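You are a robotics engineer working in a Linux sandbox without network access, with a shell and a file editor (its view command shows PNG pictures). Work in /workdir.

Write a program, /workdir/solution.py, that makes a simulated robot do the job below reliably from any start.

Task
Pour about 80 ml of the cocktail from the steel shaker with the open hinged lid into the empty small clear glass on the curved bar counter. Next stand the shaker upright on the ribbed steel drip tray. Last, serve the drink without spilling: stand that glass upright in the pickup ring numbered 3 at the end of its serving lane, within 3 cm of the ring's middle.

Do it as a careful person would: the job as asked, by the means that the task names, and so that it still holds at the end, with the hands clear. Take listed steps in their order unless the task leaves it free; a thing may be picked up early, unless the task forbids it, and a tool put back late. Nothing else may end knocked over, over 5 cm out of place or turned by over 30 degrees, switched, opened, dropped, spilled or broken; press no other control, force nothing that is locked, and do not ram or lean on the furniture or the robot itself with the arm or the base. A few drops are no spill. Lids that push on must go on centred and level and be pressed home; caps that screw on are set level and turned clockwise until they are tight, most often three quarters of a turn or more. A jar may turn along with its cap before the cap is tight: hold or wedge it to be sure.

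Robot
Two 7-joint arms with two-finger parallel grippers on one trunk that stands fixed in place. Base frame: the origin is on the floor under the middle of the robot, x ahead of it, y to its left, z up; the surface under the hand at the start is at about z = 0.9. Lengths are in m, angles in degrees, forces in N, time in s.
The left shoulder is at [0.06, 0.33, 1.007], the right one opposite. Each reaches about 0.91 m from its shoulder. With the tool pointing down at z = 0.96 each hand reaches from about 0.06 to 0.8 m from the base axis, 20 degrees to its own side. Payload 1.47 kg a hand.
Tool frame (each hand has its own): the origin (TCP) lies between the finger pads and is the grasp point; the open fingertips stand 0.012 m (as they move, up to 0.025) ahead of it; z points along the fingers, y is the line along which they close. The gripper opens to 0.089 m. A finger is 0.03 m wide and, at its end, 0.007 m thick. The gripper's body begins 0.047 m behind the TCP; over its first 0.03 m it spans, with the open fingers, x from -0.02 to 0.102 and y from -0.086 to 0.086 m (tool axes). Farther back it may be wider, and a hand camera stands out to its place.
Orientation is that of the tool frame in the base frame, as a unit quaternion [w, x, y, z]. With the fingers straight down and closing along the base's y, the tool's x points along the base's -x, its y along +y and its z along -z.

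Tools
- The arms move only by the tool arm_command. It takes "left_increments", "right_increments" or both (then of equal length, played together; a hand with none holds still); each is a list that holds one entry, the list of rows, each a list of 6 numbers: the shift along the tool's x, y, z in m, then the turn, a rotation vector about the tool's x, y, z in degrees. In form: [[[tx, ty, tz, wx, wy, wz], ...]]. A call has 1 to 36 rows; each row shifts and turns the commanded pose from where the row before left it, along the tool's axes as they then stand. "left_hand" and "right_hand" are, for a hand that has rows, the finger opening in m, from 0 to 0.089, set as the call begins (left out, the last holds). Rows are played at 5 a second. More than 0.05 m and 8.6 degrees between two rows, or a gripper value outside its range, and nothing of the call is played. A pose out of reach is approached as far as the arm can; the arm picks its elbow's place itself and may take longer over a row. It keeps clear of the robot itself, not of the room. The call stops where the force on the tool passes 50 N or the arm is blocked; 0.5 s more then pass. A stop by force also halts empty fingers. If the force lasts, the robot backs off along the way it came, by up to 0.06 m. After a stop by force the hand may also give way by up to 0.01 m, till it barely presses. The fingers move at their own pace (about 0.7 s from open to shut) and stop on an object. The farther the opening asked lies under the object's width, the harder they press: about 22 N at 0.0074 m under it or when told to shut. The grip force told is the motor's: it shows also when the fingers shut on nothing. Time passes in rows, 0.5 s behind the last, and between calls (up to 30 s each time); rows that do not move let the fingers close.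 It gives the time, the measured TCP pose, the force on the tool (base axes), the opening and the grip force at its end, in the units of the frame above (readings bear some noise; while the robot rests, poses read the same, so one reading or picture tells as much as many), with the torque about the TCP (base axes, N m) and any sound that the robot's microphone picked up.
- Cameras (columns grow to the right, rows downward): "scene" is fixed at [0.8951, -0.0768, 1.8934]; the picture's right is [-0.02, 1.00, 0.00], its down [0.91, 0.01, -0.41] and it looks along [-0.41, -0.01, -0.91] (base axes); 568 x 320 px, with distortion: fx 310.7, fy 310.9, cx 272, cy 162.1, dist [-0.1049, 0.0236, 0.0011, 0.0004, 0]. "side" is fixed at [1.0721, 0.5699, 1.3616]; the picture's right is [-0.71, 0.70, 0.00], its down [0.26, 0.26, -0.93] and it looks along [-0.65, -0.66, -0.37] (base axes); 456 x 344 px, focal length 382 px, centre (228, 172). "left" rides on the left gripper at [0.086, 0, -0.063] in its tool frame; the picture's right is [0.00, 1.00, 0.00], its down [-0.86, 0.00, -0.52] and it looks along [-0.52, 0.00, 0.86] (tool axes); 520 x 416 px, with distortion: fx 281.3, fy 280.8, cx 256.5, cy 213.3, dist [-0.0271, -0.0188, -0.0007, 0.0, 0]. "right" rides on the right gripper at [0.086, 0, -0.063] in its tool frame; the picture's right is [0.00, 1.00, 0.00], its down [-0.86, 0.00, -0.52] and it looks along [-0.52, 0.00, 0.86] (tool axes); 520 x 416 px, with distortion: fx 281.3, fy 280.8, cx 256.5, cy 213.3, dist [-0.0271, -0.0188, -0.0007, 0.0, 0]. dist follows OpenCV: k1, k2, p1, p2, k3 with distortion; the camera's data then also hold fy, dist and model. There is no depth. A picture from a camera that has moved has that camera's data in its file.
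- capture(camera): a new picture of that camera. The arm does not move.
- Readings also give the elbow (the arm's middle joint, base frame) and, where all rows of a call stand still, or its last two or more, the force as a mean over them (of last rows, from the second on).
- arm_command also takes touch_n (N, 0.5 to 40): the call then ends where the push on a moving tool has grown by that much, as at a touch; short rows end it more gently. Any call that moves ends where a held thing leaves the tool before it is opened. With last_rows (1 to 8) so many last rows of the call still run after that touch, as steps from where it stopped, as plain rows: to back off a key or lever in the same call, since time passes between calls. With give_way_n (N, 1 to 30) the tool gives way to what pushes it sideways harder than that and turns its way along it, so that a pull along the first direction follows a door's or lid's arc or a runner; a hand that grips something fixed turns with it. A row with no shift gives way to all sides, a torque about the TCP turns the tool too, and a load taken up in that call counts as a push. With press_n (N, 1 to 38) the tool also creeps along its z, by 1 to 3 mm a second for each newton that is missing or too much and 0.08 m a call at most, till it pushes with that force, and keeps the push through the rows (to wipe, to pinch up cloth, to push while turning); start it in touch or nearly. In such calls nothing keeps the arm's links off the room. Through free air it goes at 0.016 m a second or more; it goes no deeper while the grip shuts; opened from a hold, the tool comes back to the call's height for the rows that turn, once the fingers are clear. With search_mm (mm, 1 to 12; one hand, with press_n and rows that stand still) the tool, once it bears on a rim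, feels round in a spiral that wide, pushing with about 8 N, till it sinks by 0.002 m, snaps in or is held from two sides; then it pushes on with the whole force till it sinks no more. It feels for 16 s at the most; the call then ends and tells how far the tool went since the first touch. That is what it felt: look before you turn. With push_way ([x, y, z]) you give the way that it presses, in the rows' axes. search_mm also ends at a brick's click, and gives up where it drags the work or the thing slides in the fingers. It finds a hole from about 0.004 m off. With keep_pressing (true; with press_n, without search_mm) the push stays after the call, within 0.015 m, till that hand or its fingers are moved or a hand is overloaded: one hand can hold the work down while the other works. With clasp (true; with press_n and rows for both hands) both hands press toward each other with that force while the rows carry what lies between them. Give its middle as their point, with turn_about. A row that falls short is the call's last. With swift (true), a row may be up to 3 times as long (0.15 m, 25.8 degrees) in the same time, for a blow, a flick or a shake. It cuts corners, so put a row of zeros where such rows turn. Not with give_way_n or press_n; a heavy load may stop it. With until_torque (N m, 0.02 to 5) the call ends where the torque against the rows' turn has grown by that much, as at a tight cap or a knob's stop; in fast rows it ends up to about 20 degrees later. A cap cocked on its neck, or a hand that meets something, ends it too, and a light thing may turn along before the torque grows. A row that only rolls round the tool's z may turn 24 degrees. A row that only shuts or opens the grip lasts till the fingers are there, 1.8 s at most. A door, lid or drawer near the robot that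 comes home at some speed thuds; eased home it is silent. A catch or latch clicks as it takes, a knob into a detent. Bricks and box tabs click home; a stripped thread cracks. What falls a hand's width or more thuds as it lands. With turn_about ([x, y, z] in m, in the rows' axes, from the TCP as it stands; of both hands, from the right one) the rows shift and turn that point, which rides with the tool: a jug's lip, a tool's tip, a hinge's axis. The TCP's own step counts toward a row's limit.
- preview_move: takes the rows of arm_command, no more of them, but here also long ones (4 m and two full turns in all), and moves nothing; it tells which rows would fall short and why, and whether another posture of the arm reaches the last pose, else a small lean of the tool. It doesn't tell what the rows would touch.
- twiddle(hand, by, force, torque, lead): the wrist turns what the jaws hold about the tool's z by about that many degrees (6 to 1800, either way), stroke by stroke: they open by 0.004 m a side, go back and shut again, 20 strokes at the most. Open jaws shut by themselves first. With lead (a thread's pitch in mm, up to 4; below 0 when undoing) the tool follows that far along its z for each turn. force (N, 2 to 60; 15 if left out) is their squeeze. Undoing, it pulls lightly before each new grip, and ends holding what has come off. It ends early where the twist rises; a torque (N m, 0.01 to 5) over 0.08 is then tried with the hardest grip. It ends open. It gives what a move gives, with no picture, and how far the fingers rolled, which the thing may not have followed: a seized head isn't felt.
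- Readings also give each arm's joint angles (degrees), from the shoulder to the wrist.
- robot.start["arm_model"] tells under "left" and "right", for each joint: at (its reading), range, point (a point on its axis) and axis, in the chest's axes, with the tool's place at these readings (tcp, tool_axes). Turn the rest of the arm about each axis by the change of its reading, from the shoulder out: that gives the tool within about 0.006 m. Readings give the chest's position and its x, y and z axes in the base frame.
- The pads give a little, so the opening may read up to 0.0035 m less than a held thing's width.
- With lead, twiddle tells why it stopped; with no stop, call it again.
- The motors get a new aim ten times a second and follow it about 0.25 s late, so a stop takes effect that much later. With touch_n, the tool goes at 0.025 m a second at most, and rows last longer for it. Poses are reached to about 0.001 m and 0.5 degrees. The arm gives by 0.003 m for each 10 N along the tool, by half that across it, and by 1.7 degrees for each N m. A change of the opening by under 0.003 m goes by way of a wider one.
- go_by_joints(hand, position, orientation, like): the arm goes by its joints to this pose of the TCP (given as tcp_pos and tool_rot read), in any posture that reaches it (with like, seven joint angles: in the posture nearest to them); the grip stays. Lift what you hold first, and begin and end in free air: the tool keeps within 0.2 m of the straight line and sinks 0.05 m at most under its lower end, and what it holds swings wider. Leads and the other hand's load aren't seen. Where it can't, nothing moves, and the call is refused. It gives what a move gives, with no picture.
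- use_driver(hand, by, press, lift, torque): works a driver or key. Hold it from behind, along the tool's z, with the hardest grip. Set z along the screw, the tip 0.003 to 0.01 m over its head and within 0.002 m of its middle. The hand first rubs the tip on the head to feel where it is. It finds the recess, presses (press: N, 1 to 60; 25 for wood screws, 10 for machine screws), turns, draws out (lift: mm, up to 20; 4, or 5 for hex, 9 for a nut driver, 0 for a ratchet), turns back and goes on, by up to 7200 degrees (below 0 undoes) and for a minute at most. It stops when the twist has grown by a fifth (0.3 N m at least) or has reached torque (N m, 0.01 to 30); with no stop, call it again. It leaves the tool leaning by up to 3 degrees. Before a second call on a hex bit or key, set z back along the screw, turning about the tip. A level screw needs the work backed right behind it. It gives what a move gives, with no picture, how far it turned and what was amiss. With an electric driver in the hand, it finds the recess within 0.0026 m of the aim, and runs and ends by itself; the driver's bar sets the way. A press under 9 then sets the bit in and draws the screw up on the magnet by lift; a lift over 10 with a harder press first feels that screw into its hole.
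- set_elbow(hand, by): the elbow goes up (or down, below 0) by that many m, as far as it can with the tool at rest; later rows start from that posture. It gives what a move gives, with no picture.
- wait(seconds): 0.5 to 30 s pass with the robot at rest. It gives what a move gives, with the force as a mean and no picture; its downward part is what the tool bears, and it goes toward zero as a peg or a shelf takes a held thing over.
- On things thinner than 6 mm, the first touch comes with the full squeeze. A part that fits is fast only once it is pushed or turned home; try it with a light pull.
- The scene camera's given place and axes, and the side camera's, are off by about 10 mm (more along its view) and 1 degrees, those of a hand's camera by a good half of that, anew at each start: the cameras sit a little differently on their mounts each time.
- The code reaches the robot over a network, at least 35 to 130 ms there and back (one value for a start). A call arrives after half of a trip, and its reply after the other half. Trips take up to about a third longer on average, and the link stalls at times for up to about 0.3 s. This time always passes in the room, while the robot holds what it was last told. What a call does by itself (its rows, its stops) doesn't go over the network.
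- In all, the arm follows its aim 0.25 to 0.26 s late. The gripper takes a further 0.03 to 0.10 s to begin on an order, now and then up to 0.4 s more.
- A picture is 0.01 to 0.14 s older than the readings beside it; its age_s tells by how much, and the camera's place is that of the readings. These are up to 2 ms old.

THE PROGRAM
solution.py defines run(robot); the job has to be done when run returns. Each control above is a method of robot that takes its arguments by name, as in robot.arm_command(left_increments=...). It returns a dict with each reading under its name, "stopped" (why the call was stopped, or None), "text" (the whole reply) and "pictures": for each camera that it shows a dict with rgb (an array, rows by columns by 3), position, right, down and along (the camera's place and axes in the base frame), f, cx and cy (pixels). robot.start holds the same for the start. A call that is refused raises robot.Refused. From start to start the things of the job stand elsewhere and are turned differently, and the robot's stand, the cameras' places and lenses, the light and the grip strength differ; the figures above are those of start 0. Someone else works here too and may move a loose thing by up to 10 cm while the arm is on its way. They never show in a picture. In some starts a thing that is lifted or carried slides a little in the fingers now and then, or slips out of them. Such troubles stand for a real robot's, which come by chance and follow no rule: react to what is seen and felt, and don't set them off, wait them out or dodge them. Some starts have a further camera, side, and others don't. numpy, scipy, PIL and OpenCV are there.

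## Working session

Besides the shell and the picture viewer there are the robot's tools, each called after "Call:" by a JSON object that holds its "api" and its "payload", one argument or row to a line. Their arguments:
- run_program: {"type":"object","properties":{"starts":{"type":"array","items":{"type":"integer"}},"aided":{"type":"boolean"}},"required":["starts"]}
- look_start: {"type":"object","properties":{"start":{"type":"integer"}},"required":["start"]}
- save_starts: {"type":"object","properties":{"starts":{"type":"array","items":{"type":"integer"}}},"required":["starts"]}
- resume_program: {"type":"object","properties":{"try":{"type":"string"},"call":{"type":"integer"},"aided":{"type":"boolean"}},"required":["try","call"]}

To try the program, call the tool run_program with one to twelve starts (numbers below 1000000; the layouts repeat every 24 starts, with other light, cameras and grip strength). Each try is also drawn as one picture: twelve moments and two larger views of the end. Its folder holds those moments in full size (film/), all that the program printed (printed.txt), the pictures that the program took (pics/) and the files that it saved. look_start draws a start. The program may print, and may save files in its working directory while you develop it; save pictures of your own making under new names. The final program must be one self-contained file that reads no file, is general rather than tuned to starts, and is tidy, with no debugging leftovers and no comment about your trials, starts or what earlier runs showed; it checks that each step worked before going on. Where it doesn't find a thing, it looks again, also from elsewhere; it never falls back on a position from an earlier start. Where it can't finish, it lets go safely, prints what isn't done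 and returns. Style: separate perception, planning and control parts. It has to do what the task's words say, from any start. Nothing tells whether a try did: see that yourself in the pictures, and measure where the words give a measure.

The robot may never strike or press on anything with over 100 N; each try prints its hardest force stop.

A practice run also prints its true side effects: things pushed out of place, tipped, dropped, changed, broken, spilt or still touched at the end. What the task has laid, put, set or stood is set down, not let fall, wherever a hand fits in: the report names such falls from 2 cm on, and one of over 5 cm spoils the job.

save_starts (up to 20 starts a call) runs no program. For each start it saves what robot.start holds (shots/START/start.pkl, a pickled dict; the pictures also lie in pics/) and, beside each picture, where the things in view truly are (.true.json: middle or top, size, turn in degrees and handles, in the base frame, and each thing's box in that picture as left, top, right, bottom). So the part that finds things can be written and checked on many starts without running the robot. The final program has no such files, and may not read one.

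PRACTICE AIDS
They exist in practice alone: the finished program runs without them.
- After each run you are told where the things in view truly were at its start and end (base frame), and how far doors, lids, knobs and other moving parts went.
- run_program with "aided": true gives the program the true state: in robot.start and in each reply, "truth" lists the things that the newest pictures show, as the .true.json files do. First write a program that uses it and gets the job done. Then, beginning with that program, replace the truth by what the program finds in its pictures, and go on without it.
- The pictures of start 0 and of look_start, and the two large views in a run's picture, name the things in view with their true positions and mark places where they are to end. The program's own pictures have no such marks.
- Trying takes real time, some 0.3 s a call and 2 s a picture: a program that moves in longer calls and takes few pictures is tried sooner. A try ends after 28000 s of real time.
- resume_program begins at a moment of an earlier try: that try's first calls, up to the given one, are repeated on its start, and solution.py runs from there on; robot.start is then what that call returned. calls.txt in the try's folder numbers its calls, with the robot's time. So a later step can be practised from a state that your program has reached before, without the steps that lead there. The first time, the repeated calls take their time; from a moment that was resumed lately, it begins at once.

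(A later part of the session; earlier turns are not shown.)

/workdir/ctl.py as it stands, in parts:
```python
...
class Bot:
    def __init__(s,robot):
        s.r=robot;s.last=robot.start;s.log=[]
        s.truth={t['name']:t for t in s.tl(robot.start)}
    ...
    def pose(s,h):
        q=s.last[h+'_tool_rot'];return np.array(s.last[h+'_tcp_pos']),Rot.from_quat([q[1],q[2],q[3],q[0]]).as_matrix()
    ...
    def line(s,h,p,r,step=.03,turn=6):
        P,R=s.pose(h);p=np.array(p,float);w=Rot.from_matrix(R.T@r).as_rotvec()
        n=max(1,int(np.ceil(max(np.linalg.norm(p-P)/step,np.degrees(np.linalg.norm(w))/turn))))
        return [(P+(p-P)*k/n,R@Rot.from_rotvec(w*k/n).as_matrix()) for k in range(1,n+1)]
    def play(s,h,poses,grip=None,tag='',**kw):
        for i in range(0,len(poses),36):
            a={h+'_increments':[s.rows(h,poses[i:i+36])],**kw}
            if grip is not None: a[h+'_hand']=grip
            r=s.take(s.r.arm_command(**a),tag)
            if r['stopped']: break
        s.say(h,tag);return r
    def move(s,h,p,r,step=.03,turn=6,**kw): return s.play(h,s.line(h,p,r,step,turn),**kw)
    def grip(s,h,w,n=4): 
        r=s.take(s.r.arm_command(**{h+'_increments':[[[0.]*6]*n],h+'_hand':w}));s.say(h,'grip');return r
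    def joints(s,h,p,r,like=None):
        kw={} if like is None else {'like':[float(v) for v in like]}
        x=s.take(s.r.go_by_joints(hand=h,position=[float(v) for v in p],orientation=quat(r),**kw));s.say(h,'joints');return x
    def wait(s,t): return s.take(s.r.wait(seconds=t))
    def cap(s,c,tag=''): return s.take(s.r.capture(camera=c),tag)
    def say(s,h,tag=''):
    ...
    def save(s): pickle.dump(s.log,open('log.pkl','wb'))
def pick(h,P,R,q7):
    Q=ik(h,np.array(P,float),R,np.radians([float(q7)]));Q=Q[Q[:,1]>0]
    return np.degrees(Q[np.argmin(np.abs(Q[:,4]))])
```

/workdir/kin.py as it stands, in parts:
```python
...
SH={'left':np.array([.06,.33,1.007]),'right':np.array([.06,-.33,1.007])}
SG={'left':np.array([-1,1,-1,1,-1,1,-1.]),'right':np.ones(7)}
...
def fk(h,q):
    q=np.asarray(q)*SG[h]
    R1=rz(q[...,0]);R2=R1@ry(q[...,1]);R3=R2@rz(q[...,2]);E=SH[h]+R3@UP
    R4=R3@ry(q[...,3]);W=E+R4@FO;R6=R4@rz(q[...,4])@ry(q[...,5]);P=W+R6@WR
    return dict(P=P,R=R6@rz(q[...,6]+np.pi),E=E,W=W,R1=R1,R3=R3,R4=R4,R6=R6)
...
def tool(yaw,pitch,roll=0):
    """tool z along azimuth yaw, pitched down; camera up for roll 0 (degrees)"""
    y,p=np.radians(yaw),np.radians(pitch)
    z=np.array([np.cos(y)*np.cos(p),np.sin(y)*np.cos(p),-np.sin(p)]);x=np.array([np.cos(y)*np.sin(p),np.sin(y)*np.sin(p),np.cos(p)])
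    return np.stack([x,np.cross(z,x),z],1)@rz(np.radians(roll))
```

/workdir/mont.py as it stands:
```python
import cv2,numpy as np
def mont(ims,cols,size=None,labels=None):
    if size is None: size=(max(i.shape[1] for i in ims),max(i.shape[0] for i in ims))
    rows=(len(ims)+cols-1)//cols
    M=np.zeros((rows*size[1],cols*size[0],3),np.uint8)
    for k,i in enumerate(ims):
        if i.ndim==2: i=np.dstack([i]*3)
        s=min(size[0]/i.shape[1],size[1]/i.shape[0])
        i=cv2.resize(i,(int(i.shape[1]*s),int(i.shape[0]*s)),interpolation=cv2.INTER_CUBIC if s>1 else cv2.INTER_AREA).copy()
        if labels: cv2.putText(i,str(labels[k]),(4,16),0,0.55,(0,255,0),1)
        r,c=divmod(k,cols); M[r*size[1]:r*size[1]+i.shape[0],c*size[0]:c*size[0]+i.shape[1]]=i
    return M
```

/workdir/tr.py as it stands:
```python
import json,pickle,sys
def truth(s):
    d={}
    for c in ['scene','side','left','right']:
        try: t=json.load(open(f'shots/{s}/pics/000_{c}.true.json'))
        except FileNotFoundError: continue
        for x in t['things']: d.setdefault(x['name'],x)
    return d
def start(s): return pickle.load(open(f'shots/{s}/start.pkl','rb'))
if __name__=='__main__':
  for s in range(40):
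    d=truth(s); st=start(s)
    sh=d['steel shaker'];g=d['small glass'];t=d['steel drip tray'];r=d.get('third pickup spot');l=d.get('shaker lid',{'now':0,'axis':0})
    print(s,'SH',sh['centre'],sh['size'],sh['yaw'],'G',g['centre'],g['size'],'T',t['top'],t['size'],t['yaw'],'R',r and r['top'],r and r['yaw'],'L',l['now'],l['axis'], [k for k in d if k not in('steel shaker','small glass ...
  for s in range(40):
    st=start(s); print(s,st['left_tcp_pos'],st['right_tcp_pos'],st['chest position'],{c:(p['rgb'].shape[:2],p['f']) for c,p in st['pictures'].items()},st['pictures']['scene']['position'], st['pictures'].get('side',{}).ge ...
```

Call:
{"api": "run_program", "payload": {
  "starts": [14],
  "aided": true
}}

```text
start 14: the program ran to its end; ended at 135 s after 25 calls; force stops 0; side effects: shaker tipped; spilled 136 ml or g; something was spilt; picture: runs/003_start14/film.png
truly, at the start (base frame, m): steel shaker middle [0.405, -0.044, 0.983], turned 83.0 degrees; small glass middle [0.777, 0.001, 0.943], turned 170.0 degrees; steel drip tray top [0.51, -0.291, 0.91], turned -90.0 degrees; third pickup spot top [0.792, 0.124, 0.9], turned 174.0 degrees; shaker lid middle [0.335, -0.035, 1.112], turned to 115.2 degrees (shut 0.0, open 120.0)
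truly, at the end (base frame, m): steel shaker middle [0.285, -0.088, 0.938], turned 142.0 degrees; small glass middle [0.777, 0.001, 0.943], turned 170.0 degrees; steel drip tray top [0.51, -0.291, 0.91], turned -90.0 degrees; third pickup spot top [0.792, 0.124, 0.9], turned 174.0 degrees; shaker lid middle [0.245, -0.224, 0.897], turned to 120.0 degrees (shut 0.0, open 120.0); steel drip tray middle [0.51, -0.291, 0.905], turned -90.0 degrees
truly, parts that move: shaker lid turns from 0 (shut) to 120 (open) degrees: 115.2 at the start, 115.2 to 120 on the way, 120 at the end
0.03, -0.02] g 0.0889 0.1  []
112.3  l [0.6697, -0.0002, 1.15] q [-21  52  83 109  24 -58 -70] Ez 1.181 Wz 1.125 F [0.3, 1.1, -0.6] M [-0.02, -0.01, 0.01] g 0.0889 0.0  []
114.2  l [0.67, -0.2016, 1.15] q [ 12  60  72  75  25 -40 -79] Ez 1.137 Wz 1.136 F [0.7, 0.0, 0.1] M [-0.01, 0.04, -0.04] g 0.0889 0.0  []
117.6  l [0.6679, -0.1994, 1.1513] q [  22   46   38   80   16  -35 -120] Ez 1.182 Wz 1.093 F [0.3, -0.6, 0.3] M [0.07, 0.0, 0.01] g 0.0889 0.1  []
121.1  l [0.6709, -0.1986, 1.1495] q [ 11  60  71  76  24 -40 -77] Ez 1.141 Wz 1.134 F [0.3, -0.2, -0.4] M [0.01, 0.01, 0.02] g 0.0889 0.0  []
124.6  l [0.6695, -0.2006, 1.1497] q [ 12  80 105  71  22 -47 -34] Ez 1.071 Wz 1.181 F [0.2, 0.0, 0.5] M [0.01, 0.02, 0.0] g 0.0889 0.0  []
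127.9  l [0.6715, -0.1989, 1.15] q [ 12  60  71  76  24 -40 -77] Ez 1.140 Wz 1.132 F [-0.9, -0.7, 0.3] M [0.02, 0.03, 0.0] g 0.0889 0.1  []
129.8  l [0.8187, -0.1002, 1.1496] q [ 22  65  49  39  39 -20 -82] Ez 1.098 Wz 1.139 F [-0.6, -0.2, 1.4] M [-0.01, -0.02, 0.0] g 0.0889 0.1  []
131.6  l [0.8666, -0.0516, 1.1494] q [26 74 -4 23  3 -7  1] Ez 1.036 Wz 1.073 F [0.3, -1.6, -0.8] M [-0.02, 0.0, 0.06] g 0.0889 0.1  []
134.4  l [0.6177, 0.0012, 1.1499] q [ 42  14  -7 125  13 -49  -7] Ez 1.279 Wz 1.074 F [-0.4, 0.3, 0.5] M [-0.02, -0.01, 0.0] g 0.0889 0.0  []
{'stopped': None, 'text': 'left hand would fall short: row 2 (row 2: the arm is stretched; short by 0.154 m and 0.0 degrees; no clear posture reaches the last pose from here)', 'left hand would fall short': 'row 2 (row 2: the arm is stretched; short by 0.154 m and 0.0 degrees; no clear posture reaches the last pose from here)', 'truth': [{'name': 'steel shaker', 'centre': [0.285, -0.088, 0.938], 'size': [0.086, 0.084, 0.165], 'yaw': 142.0, 'tilt': 88, 'foot_top_z': [0.874, 1.001]}, {'name': 'small glass', 'centre': [0.777, 0.001, 0.943], 'size': [0.078, 0.076, 0.085], 'yaw': 170.0, 'tilt': 0, 'foot_top_z': [0.9, 0.985]}, {'name': 'steel drip tray', 'top': [0.51, -0.291, 0.91], 'size': [0.144, 0.172], 'yaw': -90.0}, {'name': 'third pickup spot', 'top': [0.792, 0.124, 0.9], 'size': [0.12, 0.12], 'yaw': 174.0}, {'name': 'shaker lid', 'centre': [0.245, -0.224, 0.897], 'handles': [[0.232, -0.27, 0.884]], 'moves': 'turns', 'axis': [0.49, -0.37, 0.79], 'pivot': [0.257, -0.178, 0.912], 'now': 120.0, 'shut_open': [0.0, 120.0]}, {'name': 'steel drip tray', 'centre': [0.51, -0.291, 0.905], 'size': [0.16, 0.19, 0.011], 'yaw': -90.0, 'tilt': 0, 'foot_top_z': [0.9, 0.911]}], 'pictures': {}}
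```

```bash
cd /workdir; ls runs/003_start14 runs/003_start14/*/; cut -c1-220 runs/003_start14/printed.txt | grep -v -E "^(right_|chest)" | head -52
```

```text
runs/003_start14:
calls.txt
film
film.png
log.pkl
pics
printed.txt
solution.py

runs/003_start14/film/:
00_0s.png
01_6s.png
02_19s.png
03_30s.png
04_40s.png
05_71s.png
06_110s.png
07_118s.png
08_125s.png
09_132s.png
10_135s.png
11_135s.png

runs/003_start14/pics/:
000_left.json
000_left.png
000_right.json
000_right.png
000_scene.json
000_scene.png
000_side.json
000_side.png
034_side.json
034_side.png
035_scene.json
035_scene.png
0.5 [-0.1, -0.8, -0.6] [-0.01, -0.01, 0.0] [-0.4, 0.0, 0.0] [0.0, 0.03, -0.03]
2 [0.6, -0.2, -0.7] [0.01, -0.02, -0.01] [-0.5, 0.9, 0.8] [0.0, 0.02, 0.0]
2 [1.0, 0.0, 0.7] [0.0, 0.01, 0.0] [0.0, 0.7, 0.3] [-0.01, -0.02, -0.02]
2 [0.2, -0.4, -0.9] [0.03, 0.01, -0.02] [0.1, 0.1, 0.2] [0.03, 0.02, 0.01]
10 [0.3, -0.9, 0.2] [-0.01, -0.01, 0.02] [-0.1, -0.1, 0.1] [0.02, 0.02, 0.0]
10 [-0.4, 0.3, 0.3] [0.0, -0.01, 0.01] [-0.2, -0.3, 0.5] [0.01, 0.0, -0.03]
10 [-0.1, -0.2, -0.4] [0.0, -0.02, 0.02] [-0.1, 0.6, -0.6] [0.04, 0.02, -0.01]
30 [0.1, -0.2, -1.0] [0.0, -0.02, 0.0] [0.4, 0.1, -0.9] [-0.01, 0.01, -0.02]
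30 [-0.1, 0.4, -0.5] [0.02, 0.01, 0.0] [0.2, 0.1, 0.7] [0.0, 0.0, 0.01]
time_s: 101.6
left_tcp_pos: [0.3799, 0.0949, 1.196]
left_tool_rot: [0.0, 0.0, 1.0, 0.0]
left_contact_force: [-0.1, 0.4, -0.5]
left_mean force: [0.01, -0.02, -0.06]
left_moment: [0.02, 0.01, 0.0]
left_grip_width: 0.0889
left_grip_force: 0.0
left_joint angles: [41.7, -10.5, -4.6, 90.1, -0.8, 100.4, -142.9]
left_elbow: [0.0595, 0.3357, 1.3051]
[-26.827   42.0323  97.193  107.4933  42.1535 -55.6199 -80.    ]
105.3 joints l [0.6201, 0.0001, 1.2501] q [-28  38  94 108  43 -53 -75] Ez 1.241 Wz 1.232 F [-0.5, -1.1, 0.7] M [0.02, 0.0, 0.04] g 0.0889 0.2  []
time_s: 105.3
left_tcp_pos: [0.6201, 0.0001, 1.2501]
left_tool_rot: [0.154, 0.691, -0.152, 0.689]
left_contact_force: [-0.5, -1.1, 0.7]
left_moment: [0.02, 0.0, 0.04]
left_grip_width: 0.0889
left_grip_force: 0.2
left_joint angles: [-27.7, 37.7, 94.5, 108.2, 42.7, -53.0, -75.3]
left_elbow: [0.2424, 0.3651, 1.2394]
106.1  l [0.6202, 0.0003, 1.2503] q [-28  38  94 108  43 -53 -75] Ez 1.242 Wz 1.232 F [0.3, -0.8, 1.2] M [0.01, 0.01, 0.0] g 0.0889 0.1  []
time_s: 106.1
left_tcp_pos: [0.6202, 0.0003, 1.2503]
left_tool_rot: [0.153, 0.691, -0.152, 0.69]
left_contact_force: [0.3, -0.8, 1.2]
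left_moment: [0.01, 0.01, 0.0]
left_grip_width: 0.0889
left_grip_force: 0.1
left_joint angles: [-27.6, 37.6, 94.4, 108.2, 42.7, -53.0, -75.3]
left_elbow: [0.2408, 0.3642, 1.2429]
left joints allow a turn about the tool's z of: [150.0, -350.0]
109.7  l [0.6198, 0.0003, 1.2493] q [-28  38  94 109  42 -53 -75] Ez 1.241 Wz 1.228 F [-0.3, 0.0, -0.5] M [-0.04, -0.03, 0.04] g 0.0889 0.0  []
110.8  l [0.6702, -0.0001, 1.2498] q [-22  40  86  99  41 -46 -77] Ez 1.230 Wz 1.233 F [0.9, -0.3, -0.6] M [0.01, 0.03, -0.02] g 0.0889 0.1  []
112.3  l [0.6697, -0.0002, 1.15] q [-21  52  83 109  24 -58 -70] Ez 1.181 Wz 1.125 F [0.3, 1.1, -0.6] M [-0.02, -0.01, 0.01] g 0.0889 0.0  []
114.2  l [0.67, -0.2016, 1.15] q [ 12  60  72  75  25 -40 -79] Ez 1.137 Wz 1.136 F [0.7, 0.0, 0.1] M [-0.01, 0.04, -0.04] g 0.0889 0.0  []
117.6  l [0.6679, -0.1994, 1.1513] q [  22   46   38   80   16  -35 -120] Ez 1.182 Wz 1.093 F [0.3, -0.6, 0.3] M [0.07, 0.0, 0.01] g 0.0889 0.1  []
121.1  l [0.6709, -0.1986, 1.1495] q [ 11  60  71  76  24 -40 -77] Ez 1.141 Wz 1.134 F [0.3, -0.2, -0.4] M [0.01, 0.01, 0.02] g 0.0889 0.0  []
124.6  l [0.6695, -0.2006, 1.1497] q [ 12  80 105  71  22 -47 -34] Ez 1.071 Wz 1.181 F [0.2, 0.0, 0.5] M [0.01, 0.02, 0.0] g 0.0889 0.0  []
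127.9  l [0.6715, -0.1989, 1.15] q [ 12  60  71  76  24 -40 -77] Ez 1.140 Wz 1.132 F [-0.9, -0.7, 0.3] M [0.02, 0.03, 0.0] g 0.0889 0.1  []
129.8  l [0.8187, -0.1002, 1.1496] q [ 22  65  49  39  39 -20 -82] Ez 1.098 Wz 1.139 F [-0.6, -0.2, 1.4] M [-0.01, -0.02, 0.0] g 0.0889 0.1  []
131.6  l [0.8666, -0.0516, 1.1494] q [26 74 -4 23  3 -7  1] Ez 1.036 Wz 1.073 F [0.3, -1.6, -0.8] M [-0.02, 0.0, 0.06] g 0.0889 0.1  []
134.4  l [0.6177, 0.0012, 1.1499] q [ 42  14  -7 125  13 -49  -7] Ez 1.279 Wz 1.074 F [-0.4, 0.3, 0.5] M [-0.02, -0.01, 0.0] g 0.0889 0.0  []
```

View /workdir/runs/003_start14/film.png

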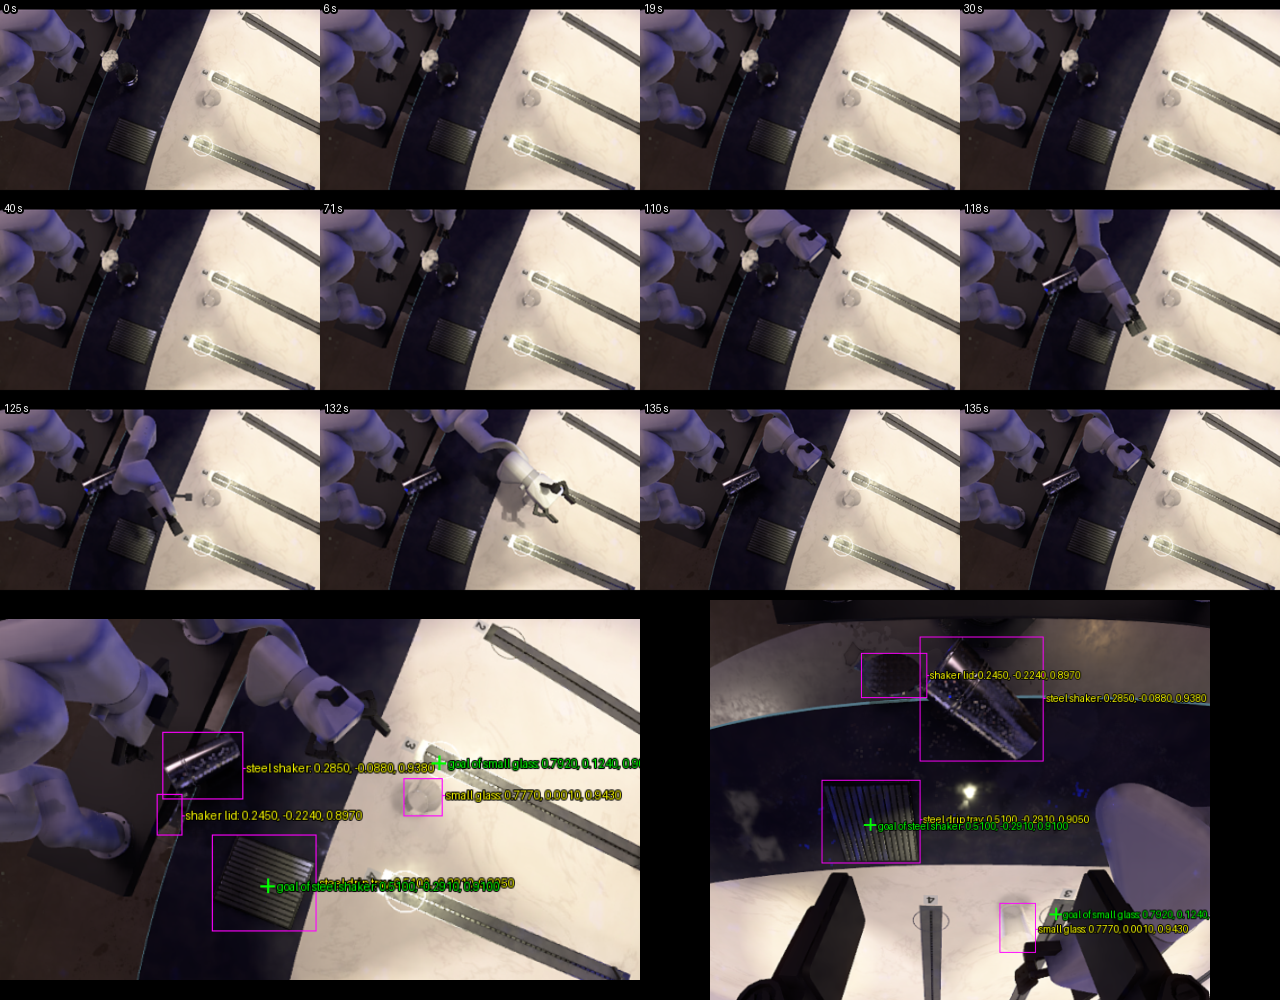

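```bash
cd /workdir; cat >> kin.py <<'E'
def jac(h,q):
    s=SG[h];f=fk(h,q);S=SH[h]
    ax=np.stack([np.broadcast_to([0,0,1.],f['P'].shape),f['R1'][...,1],f['R3'][...,2],f['R3'][...,1],f['R4'][...,2],f['R6'][...,1],f['R6'][...,2]],-2)*s[:,None]
    S=np.broadcast_to(S,f['P'].shape)
    pt=np.stack([S,S,S,f['E'],f['W'],f['W'],f['P']],-2)
    return f,np.concatenate([np.cross(ax,f['P'][...,None,:]-pt),ax],-1).swapaxes(-1,-2)
def follow(h,q,poses,w=np.ones(7),it=3):
    out=[]
    for p,r in poses:
        for _ in range(it):
            f,J=jac(h,q);e=np.r_[p-f['P'],Rot.from_matrix(r@f['R'].T).as_rotvec()]
            Jw=J*w;q=q+w*(Jw.T@np.linalg.solve(Jw@Jw.T+1e-5*np.eye(6),e))
        out.append(q)
    return np.array(out)
E
cat > k2.py <<'E'
from kin import *
import pickle
np.set_printoptions(precision=1,suppress=True,linewidth=180)
L=[r for t,r in pickle.load(open('runs/003_start14/log.pkl','rb'))]
for r in L[:9]: print(r['left_mean force'],r['right_mean force'])
def ps(r):
    q=r['left_tool_rot'];return np.array(r['left_tcp_pos']),Rot.from_quat([q[1],q[2],q[3],q[0]]).as_matrix()
for a,b in zip(L[11:21],L[12:22]):
    (P,R),(p,r)=ps(a),ps(b);w=Rot.from_matrix(R.T@r).as_rotvec();n=20
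    q=follow('left',np.radians(a['left_joint angles']),[(P+(p-P)*k/n,R@Rot.from_rotvec(w*k/n).as_matrix()) for k in range(1,n+1)])[-1]
    print(np.degrees(q)-b['left_joint angles'])
print(L[-1].keys())
E
python3 k2.py; cat runs/003_start14/calls.txt | cut -c1-100 | head -14
```

```text
[-0.04, -0.22, 0.35] [0.08, 0.08, 0.04]
[0.02, 0.01, -0.05] [-0.11, 0.23, -0.12]
[0.01, 0.2, -0.11] [0.07, 0.02, -0.05]
[0.15, 0.08, -0.06] [0.11, 0.06, 0.0]
[0.15, -0.05, 0.06] [-0.08, -0.06, 0.0]
[-0.02, 0.01, -0.03] [0.03, -0.06, 0.09]
[0.09, -0.03, -0.09] [-0.11, 0.01, 0.05]
[-0.03, -0.03, -0.03] [-0.04, 0.03, 0.04]
[0.01, -0.02, -0.06] [0.02, 0.03, 0.0]
[-0.1  1.1  1.  -0.1 -0.  -0.7 -1.3]
[ 0.1 -0.7 -0.7  0.1 -0.2  0.2  1.1]
[-0.  -0.1 -0.1  0.2 -0.  -0.1  0.2]
[-0.2  0.2  0.6  0.   0.3 -0.1 -0.6]
[-0.1  0.3  0.6 -0.1  0.3 -0.1 -0.8]
[-0.2 -0.4 -0.6  0.2  0.1  0.1  0.8]
[-0.4  0.5  1.2  0.   0.1 -0.1 -1.2]
[-0.2 -0.   0.5 -0.1  0.2  0.1 -0.6]
[ 1.1 -0.1 -0.2  0.   9.   0.1 -8.9]
[ -31.1  109.9  -18.4 -205.2  -14.7   93.3   29.3]
dict_keys(['stopped', 'text', 'taken', 'truth', 'pictures'])
1 1.1 s wait
2 3.7 s wait
3 6.2 s wait
4 8.8 s wait
5 19.4 s wait
6 29.9 s wait
7 40.5 s wait
8 71.0 s wait
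9 101.6 s wait
10 105.3 s go_by_joints
11 106.1 s arm_command
12 109.7 s arm_command
13 110.8 s arm_command
14 112.3 s arm_command
```

```bash
cd /workdir; cat > e2.py <<'E'
def run(robot):
    b=Bot(robot)
    for h,s in (('left',1),('right',-1)):
        P,R=b.pose(h);P0=P.copy();R0=R.copy();q0=b.q(h)
        for q7,yaw in ((0,-40),(80,-40),(-80,-40)):
            R=tool(yaw*s,0);P=np.array([.7,-.1*s,1.25])
            if h=='left' and q7==0: b.move('right',[.3,-.5,1.3],b.pose('right')[1])
            try:
                b.joints(h,P,R,pick(h,P,R,q7))
            except Exception as e: print(e)
            b.cap('side',h);b.log[-1][1]['q']=b.q(h);b.cap('scene',h);b.log[-1][1]['q']=b.q(h)
        b.joints(h,[.3,.5*s,1.3],R0,q0)
    b.save()
E
cat kin.py ctl.py e2.py > solution.py
```

```text
(no output)
```

Call:
{"api": "run_program", "payload": {
  "starts": [8],
  "aided": true
}}

```text
start 8: the program crashed; ended at 9 s after 3 calls; force stops 0; side effects: none; picture: runs/004_start8/film.png
truly, at the start (base frame, m): steel shaker middle [0.935, 0.169, 0.983], turned 121.0 degrees; small glass middle [0.91, -0.15, 0.943], turned 70.0 degrees; steel drip tray top [0.708, -0.06, 0.91], turned -90.0 degrees; third pickup spot top [0.842, 0.224, 0.9], turned 174.0 degrees
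truly, at the end (base frame, m): steel shaker middle [0.935, 0.169, 0.983], turned 121.0 degrees; small glass middle [0.91, -0.15, 0.943], turned 70.0 degrees; steel drip tray top [0.708, -0.06, 0.91], turned -90.0 degrees; third pickup spot top [0.842, 0.224, 0.9], turned 174.0 degrees; shaker lid middle [0.874, 0.133, 1.112], turned to 115.2 degrees (shut 0.0, open 120.0); steel drip tray middle [0.708, -0.06, 0.905], turned -90.0 degrees
truly, parts that move: shaker lid turns from 0 (shut) to 120 (open) degrees: 115.2 at the start, 115.2 to 115.2 on the way, 115.2 at the end
3.0  r [0.3009, -0.5004, 1.2996] q [  78  -46  -36   70  -43  142 -165] Ez 1.242 Wz 1.547 F [-0.2, 0.5, 0.4] M [-0.07, 0.03, 0.03] g 0.089 0.0  []
8.9 joints l [0.7004, -0.1001, 1.2501] q [  47   26  -14   70  133    8 -127] Ez 1.249 Wz 1.296 F [0.5, 0.6, -0.2] M [0.03, -0.02, -0.03] g 0.0888 0.0  []
Traceback (most recent call last):
  File "solution.py", line 116, in run
    b.cap('side',h);b.log[-1][1]['q']=b.q(h);b.cap('scene',h);b.log[-1][1]['q']=b.q(h)
                                      ~~~^^^
  File "solution.py", line 74, in q
    def q(s,h): return np.array(s.last[h+'_joint angles'])
                                ~~~~~~^^^^^^^^^^^^^^^^^^^
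KeyError: 'left_joint angles'
```

```bash
cd /workdir; sed -i "s/        s.last=r$/        if 'left_tcp_pos' in r: s.last=r/" ctl.py; sed -i "s/    def cap(s,c,tag=''): return s.take(s.r.capture(camera=c),tag)/    def cap(s,c,tag=''):\n        r=s.r.capture(camera=c);r['state']={k:v for k,v in s.last.items() if k!='pictures'};return s.take(r,tag)/" ctl.py; sed -i "s/s.say(h,'joints');return x/print('like',np.round(like) if like is not None else None);s.say(h,'joints');return x/" ctl.py; sed -i "s/;b.log\[-1\]\[1\]\['q'\]=b.q(h)//g" e2.py; cat kin.py ctl.py e2.py > solution.py; grep -n "cap(" solution.py
```

```text
98:    def cap(s,c,tag=''):
117:            b.cap('side',h);b.cap('scene',h)
```

Call:
{"api": "run_program", "payload": {
  "starts": [8],
  "aided": true
}}

```text
start 8: the program ran to its end; ended at 44 s after 21 calls; force stops 0; side effects: none; picture: runs/005_start8/film.png
truly, at the start (base frame, m): steel shaker middle [0.935, 0.169, 0.983], turned 121.0 degrees; small glass middle [0.91, -0.15, 0.943], turned 70.0 degrees; steel drip tray top [0.708, -0.06, 0.91], turned -90.0 degrees; third pickup spot top [0.842, 0.224, 0.9], turned 174.0 degrees
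truly, at the end (base frame, m): steel shaker middle [0.935, 0.169, 0.983], turned 121.0 degrees; small glass middle [0.91, -0.15, 0.943], turned 70.0 degrees; steel drip tray top [0.708, -0.06, 0.91], turned -90.0 degrees; third pickup spot top [0.842, 0.224, 0.9], turned 174.0 degrees
truly, parts that move: shaker lid turns from 0 (shut) to 120 (open) degrees: 115.2 at the start, 115.2 to 115.2 on the way, 115.2 at the end
3.0  r [0.3009, -0.4992, 1.2998] q [  78  -46  -36   70  -42  142 -165] Ez 1.242 Wz 1.546 F [-0.1, 0.7, 0.3] M [-0.08, 0.04, 0.03] g 0.089 0.0  []
like [ 13.  29.  25.  87. -13. -23.   0.]
8.9 joints l [0.6995, -0.1005, 1.2495] q [  46   26  -13   70  134    7 -129] Ez 1.249 Wz 1.298 F [0.3, 0.3, 0.0] M [0.04, -0.01, 0.0] g 0.0888 0.0  []
like [ 57.  41. -58.  72. -48. -38.  80.]
15.1 joints l [0.7002, -0.1003, 1.25] q [  -9   42   60   67 -138    4  103] Ez 1.208 Wz 1.267 F [1.1, 0.2, -0.2] M [0.0, -0.01, 0.0] g 0.0888 0.2  []
like [ -5.  44.  74.  81.  39. -27. -80.]
19.4 joints l [0.7006, -0.0994, 1.2499] q [ -5  43  71  82  37 -26 -75] Ez 1.211 Wz 1.231 F [-0.4, -0.8, 0.0] M [-0.02, -0.01, -0.03] g 0.0888 0.1  []
like [-41. -15.  -2.  72.  -1. 123. 137.]
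24.5 joints l [0.2998, 0.5006, 1.2995] q [-40 -17   3  75   1 122 144] Ez 1.303 Wz 1.547 F [0.0, -1.0, 0.2] M [0.0, 0.04, -0.02] g 0.0888 0.0  []
like [ 13.  29.  25.  87. -13. -23.   0.]
28.9 joints r [0.7003, 0.0999, 1.25] q [  47   26  -14   70  134    8 -128] Ez 1.249 Wz 1.296 F [-0.6, -0.3, -0.6] M [-0.01, -0.01, -0.03] g 0.089 0.1  []
like [ 57.  41. -58.  72. -48. -38.  80.]
35.1 joints r [0.7002, 0.1, 1.2498] q [  -9   42   60   67 -136    4  101] Ez 1.208 Wz 1.265 F [0.9, -0.5, 0.2] M [-0.01, 0.03, 0.02] g 0.089 0.1  []
like [ -5.  44.  74.  81.  39. -27. -80.]
39.4 joints r [0.6996, 0.1001, 1.2497] q [ -5  43  71  82  36 -26 -75] Ez 1.210 Wz 1.229 F [-0.2, 0.6, -0.9] M [0.04, 0.01, 0.02] g 0.089 0.2  []
like [  78.  -46.  -36.   70.  -43.  142. -165.]
43.5 joints r [0.2996, -0.5009, 1.2998] q [  76  -45  -36   70  -42  141 -166] Ez 1.244 Wz 1.547 F [-0.4, -0.2, 0.1] M [-0.01, -0.01, -0.01] g 0.089 0.1  []
```

```bash
cd /workdir; cat > cam.py <<'E'
import cv2,numpy as np
def proj(p,X):
    X=np.asarray(X,float)-p['position'];c=np.stack([X@p['right'],X@p['down'],X@p['along']],-1)
    x,y=c[...,0]/c[...,2],c[...,1]/c[...,2];d=p.get('dist',np.zeros(5));r2=x*x+y*y;k=1+d[0]*r2+d[1]*r2*r2+d[4]*r2**3
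    x,y=x*k+2*d[2]*x*y+d[3]*(r2+2*x*x),y*k+d[2]*(r2+2*y*y)+2*d[3]*x*y
    return np.stack([p['f']*x+p['cx'],p.get('fy',p['f'])*y+p['cy']],-1),c[...,2]
def gam(rgb,g=.55): return cv2.cvtColor((255*(rgb/255.)**g).astype(np.uint8),cv2.COLOR_RGB2BGR)
E
cat > k3.py <<'E'
from kin import *;from cam import *;from mont import *
import pickle
L=pickle.load(open('runs/005_start8/log.pkl','rb'));ims=[]
for h,r in L:
    if 'state' not in r: continue
    (c,p),=r['pictures'].items()
    f=fk(h,np.radians(r['state'][h+'_joint angles']));S=3
    im=cv2.resize(gam(p['rgb'],.6),None,fx=S,fy=S,interpolation=cv2.INTER_CUBIC)
    J7=f['W']+f['R6']@[-.076,0,0]
    pts=[SH[h],f['E'],f['E']+f['R4']@[-.0775,0,0],f['W'],J7,f['P']]
    uv,z=proj(p,pts);uv=((uv+.5)*S).astype(int)
    cv2.polylines(im,[uv],False,(0,255,0),1)
    for P,a in ((f['W'],f['R6'][:,1]),(f['E'],f['R4'][:,1])):
        u=((proj(p,[P,P+.1*a,P-.1*a])[0]+.5)*S).astype(int);cv2.line(im,u[0],u[1],(0,0,255),1);cv2.line(im,u[0],u[2],(255,255,0),1)
    c0=uv[3];x0=np.clip(c0[0]-330,0,im.shape[1]-660);y0=np.clip(c0[1]-250,0,im.shape[0]-500)
    ims.append(im[y0:y0+500,x0:x0+660])
cv2.imwrite('v/a.png',mont(ims[1::2],3,(600,455)))
cv2.imwrite('v/b.png',mont(ims[0::2],3,(600,455)))
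E
python3 k3.py
```

```text
(no output)
```

View /workdir/v/a.png

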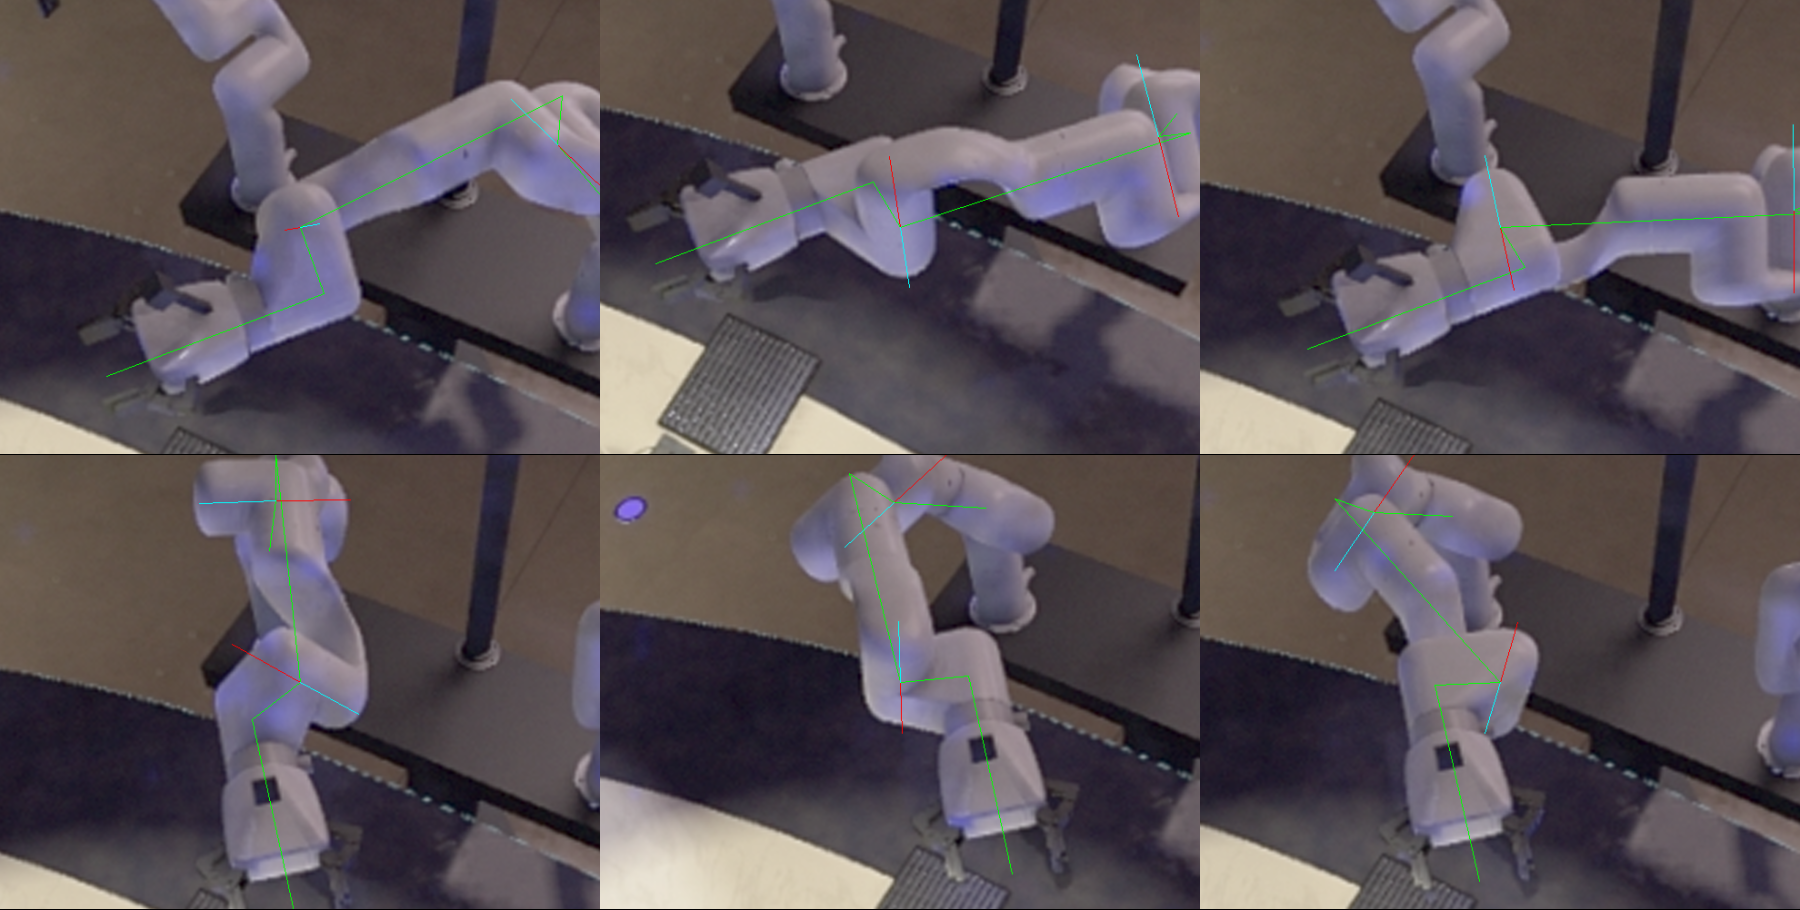

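View /workdir/v/b.png

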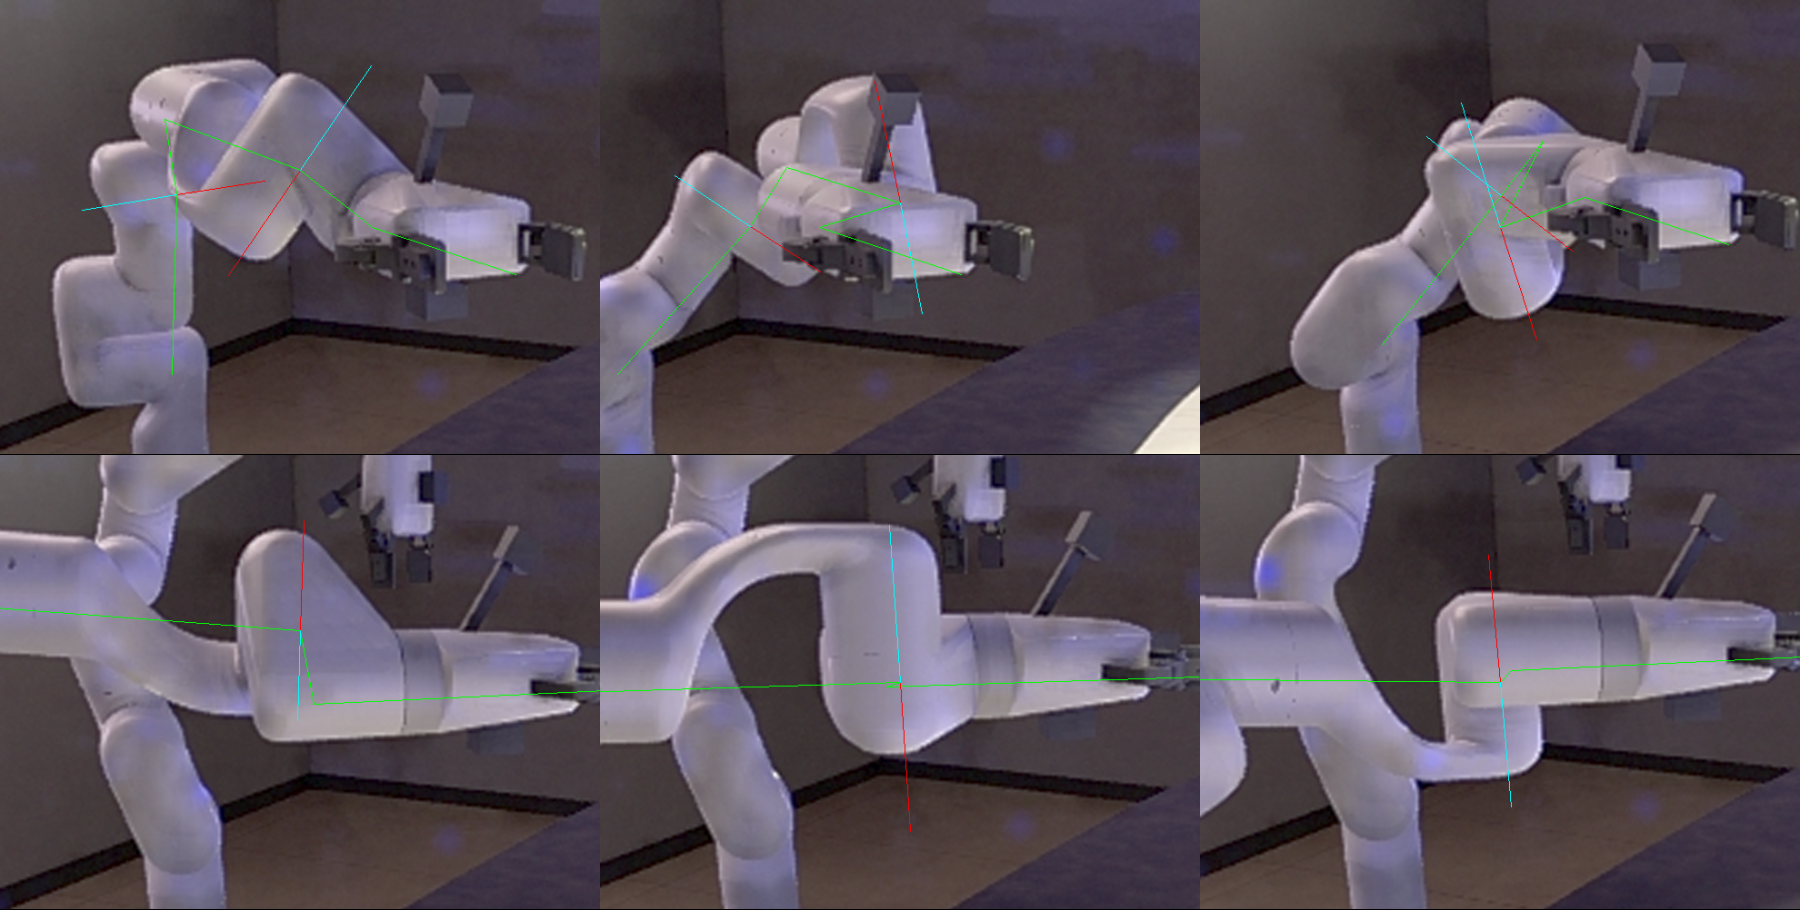

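```bash
cd /workdir
cat > k4.py <<'E'
from kin import *
from tr import *
np.set_printoptions(precision=3,suppress=True,linewidth=180)
def line(P,R,p,r,n=30):
    w=Rot.from_matrix(R.T@r).as_rotvec();p=np.array(p)
    return [(P+(p-P)*k/n,R@Rot.from_rotvec(w*k/n).as_matrix()) for k in range(1,n+1)]
st=start(10)
for h,s in (('left',1),('right',-1)):
    q=np.radians(st[h+'_joint angles']);print(np.degrees(q))
    for p,r in (([.45,.3*s,1.3],tool(-90*s,90)),([.5,.3*s,1.3],tool(0,90)),([.6,.3*s,1.3],tool(0,45)),([.65,.26*s,1.3],tool(-6*s,10)),([.65,.26*s,1.02],tool(-6*s,10))):
        f=fk(h,q);Q=follow(h,q,line(f['P'],f['R'],p,r));q=Q[-1];print(np.degrees(q).round(),fk(h,q)['W'],np.degrees(np.abs(np.diff(Q,axis=0)).max()))
E
python3 k4.py
```

```text
[-51.2 -23.4   8.   89.8   3.5 113.4 137.6]
[-52.   7.  66.  54.  -7. 123. 280.] [0.375 0.313 1.547] 6.874538432365632
[ -7.  22.  26.  27. -12. 132. 369.] [0.424 0.314 1.543] 17.007317983418208
[-23. -15.  22.  97.   6.  52. 359.] [0.372 0.298 1.421] 4.706776838718751
[ -1. -12.  11. 120.  23.  -8. 340.] [0.393 0.261 1.272] 3.3860316798951624
[ 22.  17. -16. 141.  -0. -57. 365.] [0.396 0.293 0.988] 3.4113265312694785
[  65.8  -26.1  -24.6   94.9  -11.2  108.7 -140.2]
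[ 43.   4. -43.  54.   3. 123. -88.] [ 0.374 -0.302  1.547] 2.4243109196303667
[ 10.  28. -23.  17.  15. 136.  -1.] [ 0.423 -0.3    1.543] 16.032611337780263
[ -9.  66. -14. -51.  22. 117.  10.] [ 0.372 -0.313  1.422] 4.589983719723089
[-10.  94. -17. -75.  17.  77.  11.] [ 0.397 -0.301  1.269] 1.7770462333256722
[-19. 146. -28. -95.   4.  45.  12.] [ 0.397 -0.302  0.99 ] 1.7780528736346564
```

```bash
cd /workdir; cat >> ctl.py <<'E'
def jpath(h,q0,q1,step=.035,turn=6.5):
    t=np.linspace(0,1,201)[:,None];f=fk(h,q0+(q1-q0)*t)
    d=np.maximum(np.linalg.norm(np.diff(f['P'],axis=0),axis=1)/step,np.degrees(Rot.from_matrix(f['R'][:-1].swapaxes(1,2)@f['R'][1:]).magnitude())/turn)
    d=np.maximum(d,np.degrees(np.abs(q1-q0).max())/200/8)
    c=np.r_[0,np.cumsum(d)];n=max(1,int(np.ceil(c[-1])));t=np.interp(np.arange(1,n+1)*c[-1]/n,c,t[:,0])[:,None]
    f=fk(h,q0+(q1-q0)*t);return list(zip(f['P'],f['R']))
def goto(b,h,P,R,q7=0,**kw):
    path=jpath(h,np.radians(b.q(h)),np.radians(pick(h,P,R,q7)))
    print('pred',np.degrees(follow(h,np.radians(b.q(h)),path)[-1]).round())
    return b.play(h,path,**kw)
def u(a): a=np.radians(a);return np.array([np.cos(a),np.sin(a),0])
def az(v): return np.degrees(np.arctan2(v[1],v[0]))
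E
cat > e3.py <<'E'
def run(robot):
    b=Bot(robot);h='left'
    S=np.array(b.truth['steel shaker']['centre']);S[2]=.9
    G=np.array(b.truth['small glass']['centre']);G[2]=.9
    Z=np.array([0,0,1.])
    y=az(S-SH[h])
    goto(b,h,S-.15*u(y)+.38*Z,tool(y,45));b.cap(h)
    b.move(h,S-.06*u(y)+.33*Z,tool(y,55));b.cap(h)
    b.move(h,S-.2*u(y)+.33*Z,tool(y,15))
    b.move(h,S-.2*u(y)+.12*Z,tool(y,10));b.cap(h)
    b.move(h,S-.12*u(y)+.10*Z,tool(y,15));b.cap(h)
    b.move(h,S-.07*u(y)+.10*Z,tool(y,15));b.cap(h)
    b.cap('side')
    h='right';y=az(G-SH[h])
    goto(b,h,G-.15*u(y)+.3*Z,tool(y,45));b.cap(h)
    b.move(h,G-.10*u(y)+.17*Z,tool(y,40));b.cap(h)
    b.move(h,G-.15*u(y)+.1*Z,tool(y,15));b.cap(h)
    b.move(h,G-.07*u(y)+.1*Z,tool(y,30));b.cap(h)
    b.move(h,G-.004*u(y)+.06*Z,tool(y,30),step=.015);b.cap(h)
    b.grip(h,0.);b.cap(h)
    b.move(h,G-.004*u(y)+.1*Z,tool(y,30),step=.01);b.cap(h)
    r=b.wait(20);print(r['right_mean force'],r['truth'])
    b.move(h,G-.004*u(y)+.05*Z,tool(y,30),step=.005,touch_n=3);print(b.last['text'])
    b.grip(h,.089)
    b.move(h,G-.07*u(y)+.1*Z,tool(y,30))
    b.save()
E
cat kin.py ctl.py e3.py > solution.py
```

```text
(no output)
```

Call:
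{"api": "run_program", "payload": {
  "starts": [10],
  "aided": true
}}

```text
start 10: the program crashed; ended at 0 s after 0 calls; force stops 0; side effects: none; picture: runs/006_start10/film.png
truly, at the start (base frame, m): steel shaker middle [0.817, 0.234, 0.983], turned -158.0 degrees; small glass middle [0.849, -0.217, 0.943], turned 109.0 degrees; steel drip tray top [0.608, -0.21, 0.91], turned -90.0 degrees; third pickup spot top [0.792, 0.074, 0.9], turned 174.0 degrees; steel drip tray middle [0.608, -0.21, 0.905], turned -90.0 degrees
truly, at the end (base frame, m): steel shaker middle [0.817, 0.234, 0.983], turned -158.0 degrees; small glass middle [0.849, -0.217, 0.943], turned 109.0 degrees; steel drip tray top [0.608, -0.21, 0.91], turned -90.0 degrees; third pickup spot top [0.792, 0.074, 0.9], turned 174.0 degrees; steel drip tray middle [0.608, -0.21, 0.905], turned -90.0 degrees
Traceback (most recent call last):
  File "solution.py", line 125, in run
    goto(b,h,S-.15*u(y)+.38*Z,tool(y,45));b.cap(h)
    ~~~~^^^^^^^^^^^^^^^^^^^^^^^^^^^^^^^^^
  File "solution.py", line 114, in goto
    path=jpath(h,np.radians(b.q(h)),np.radians(pick(h,P,R,q7)))
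                                               ~~~~^^^^^^^^^^
  File "solution.py", line 106, in pick
    return np.degrees(Q[np.argmin(np.abs(Q[:,4]))])
                        ~~~~~~~~~^^^^^^^^^^^^^^^^
ValueError: attempt to get argmin of an empty sequence
```

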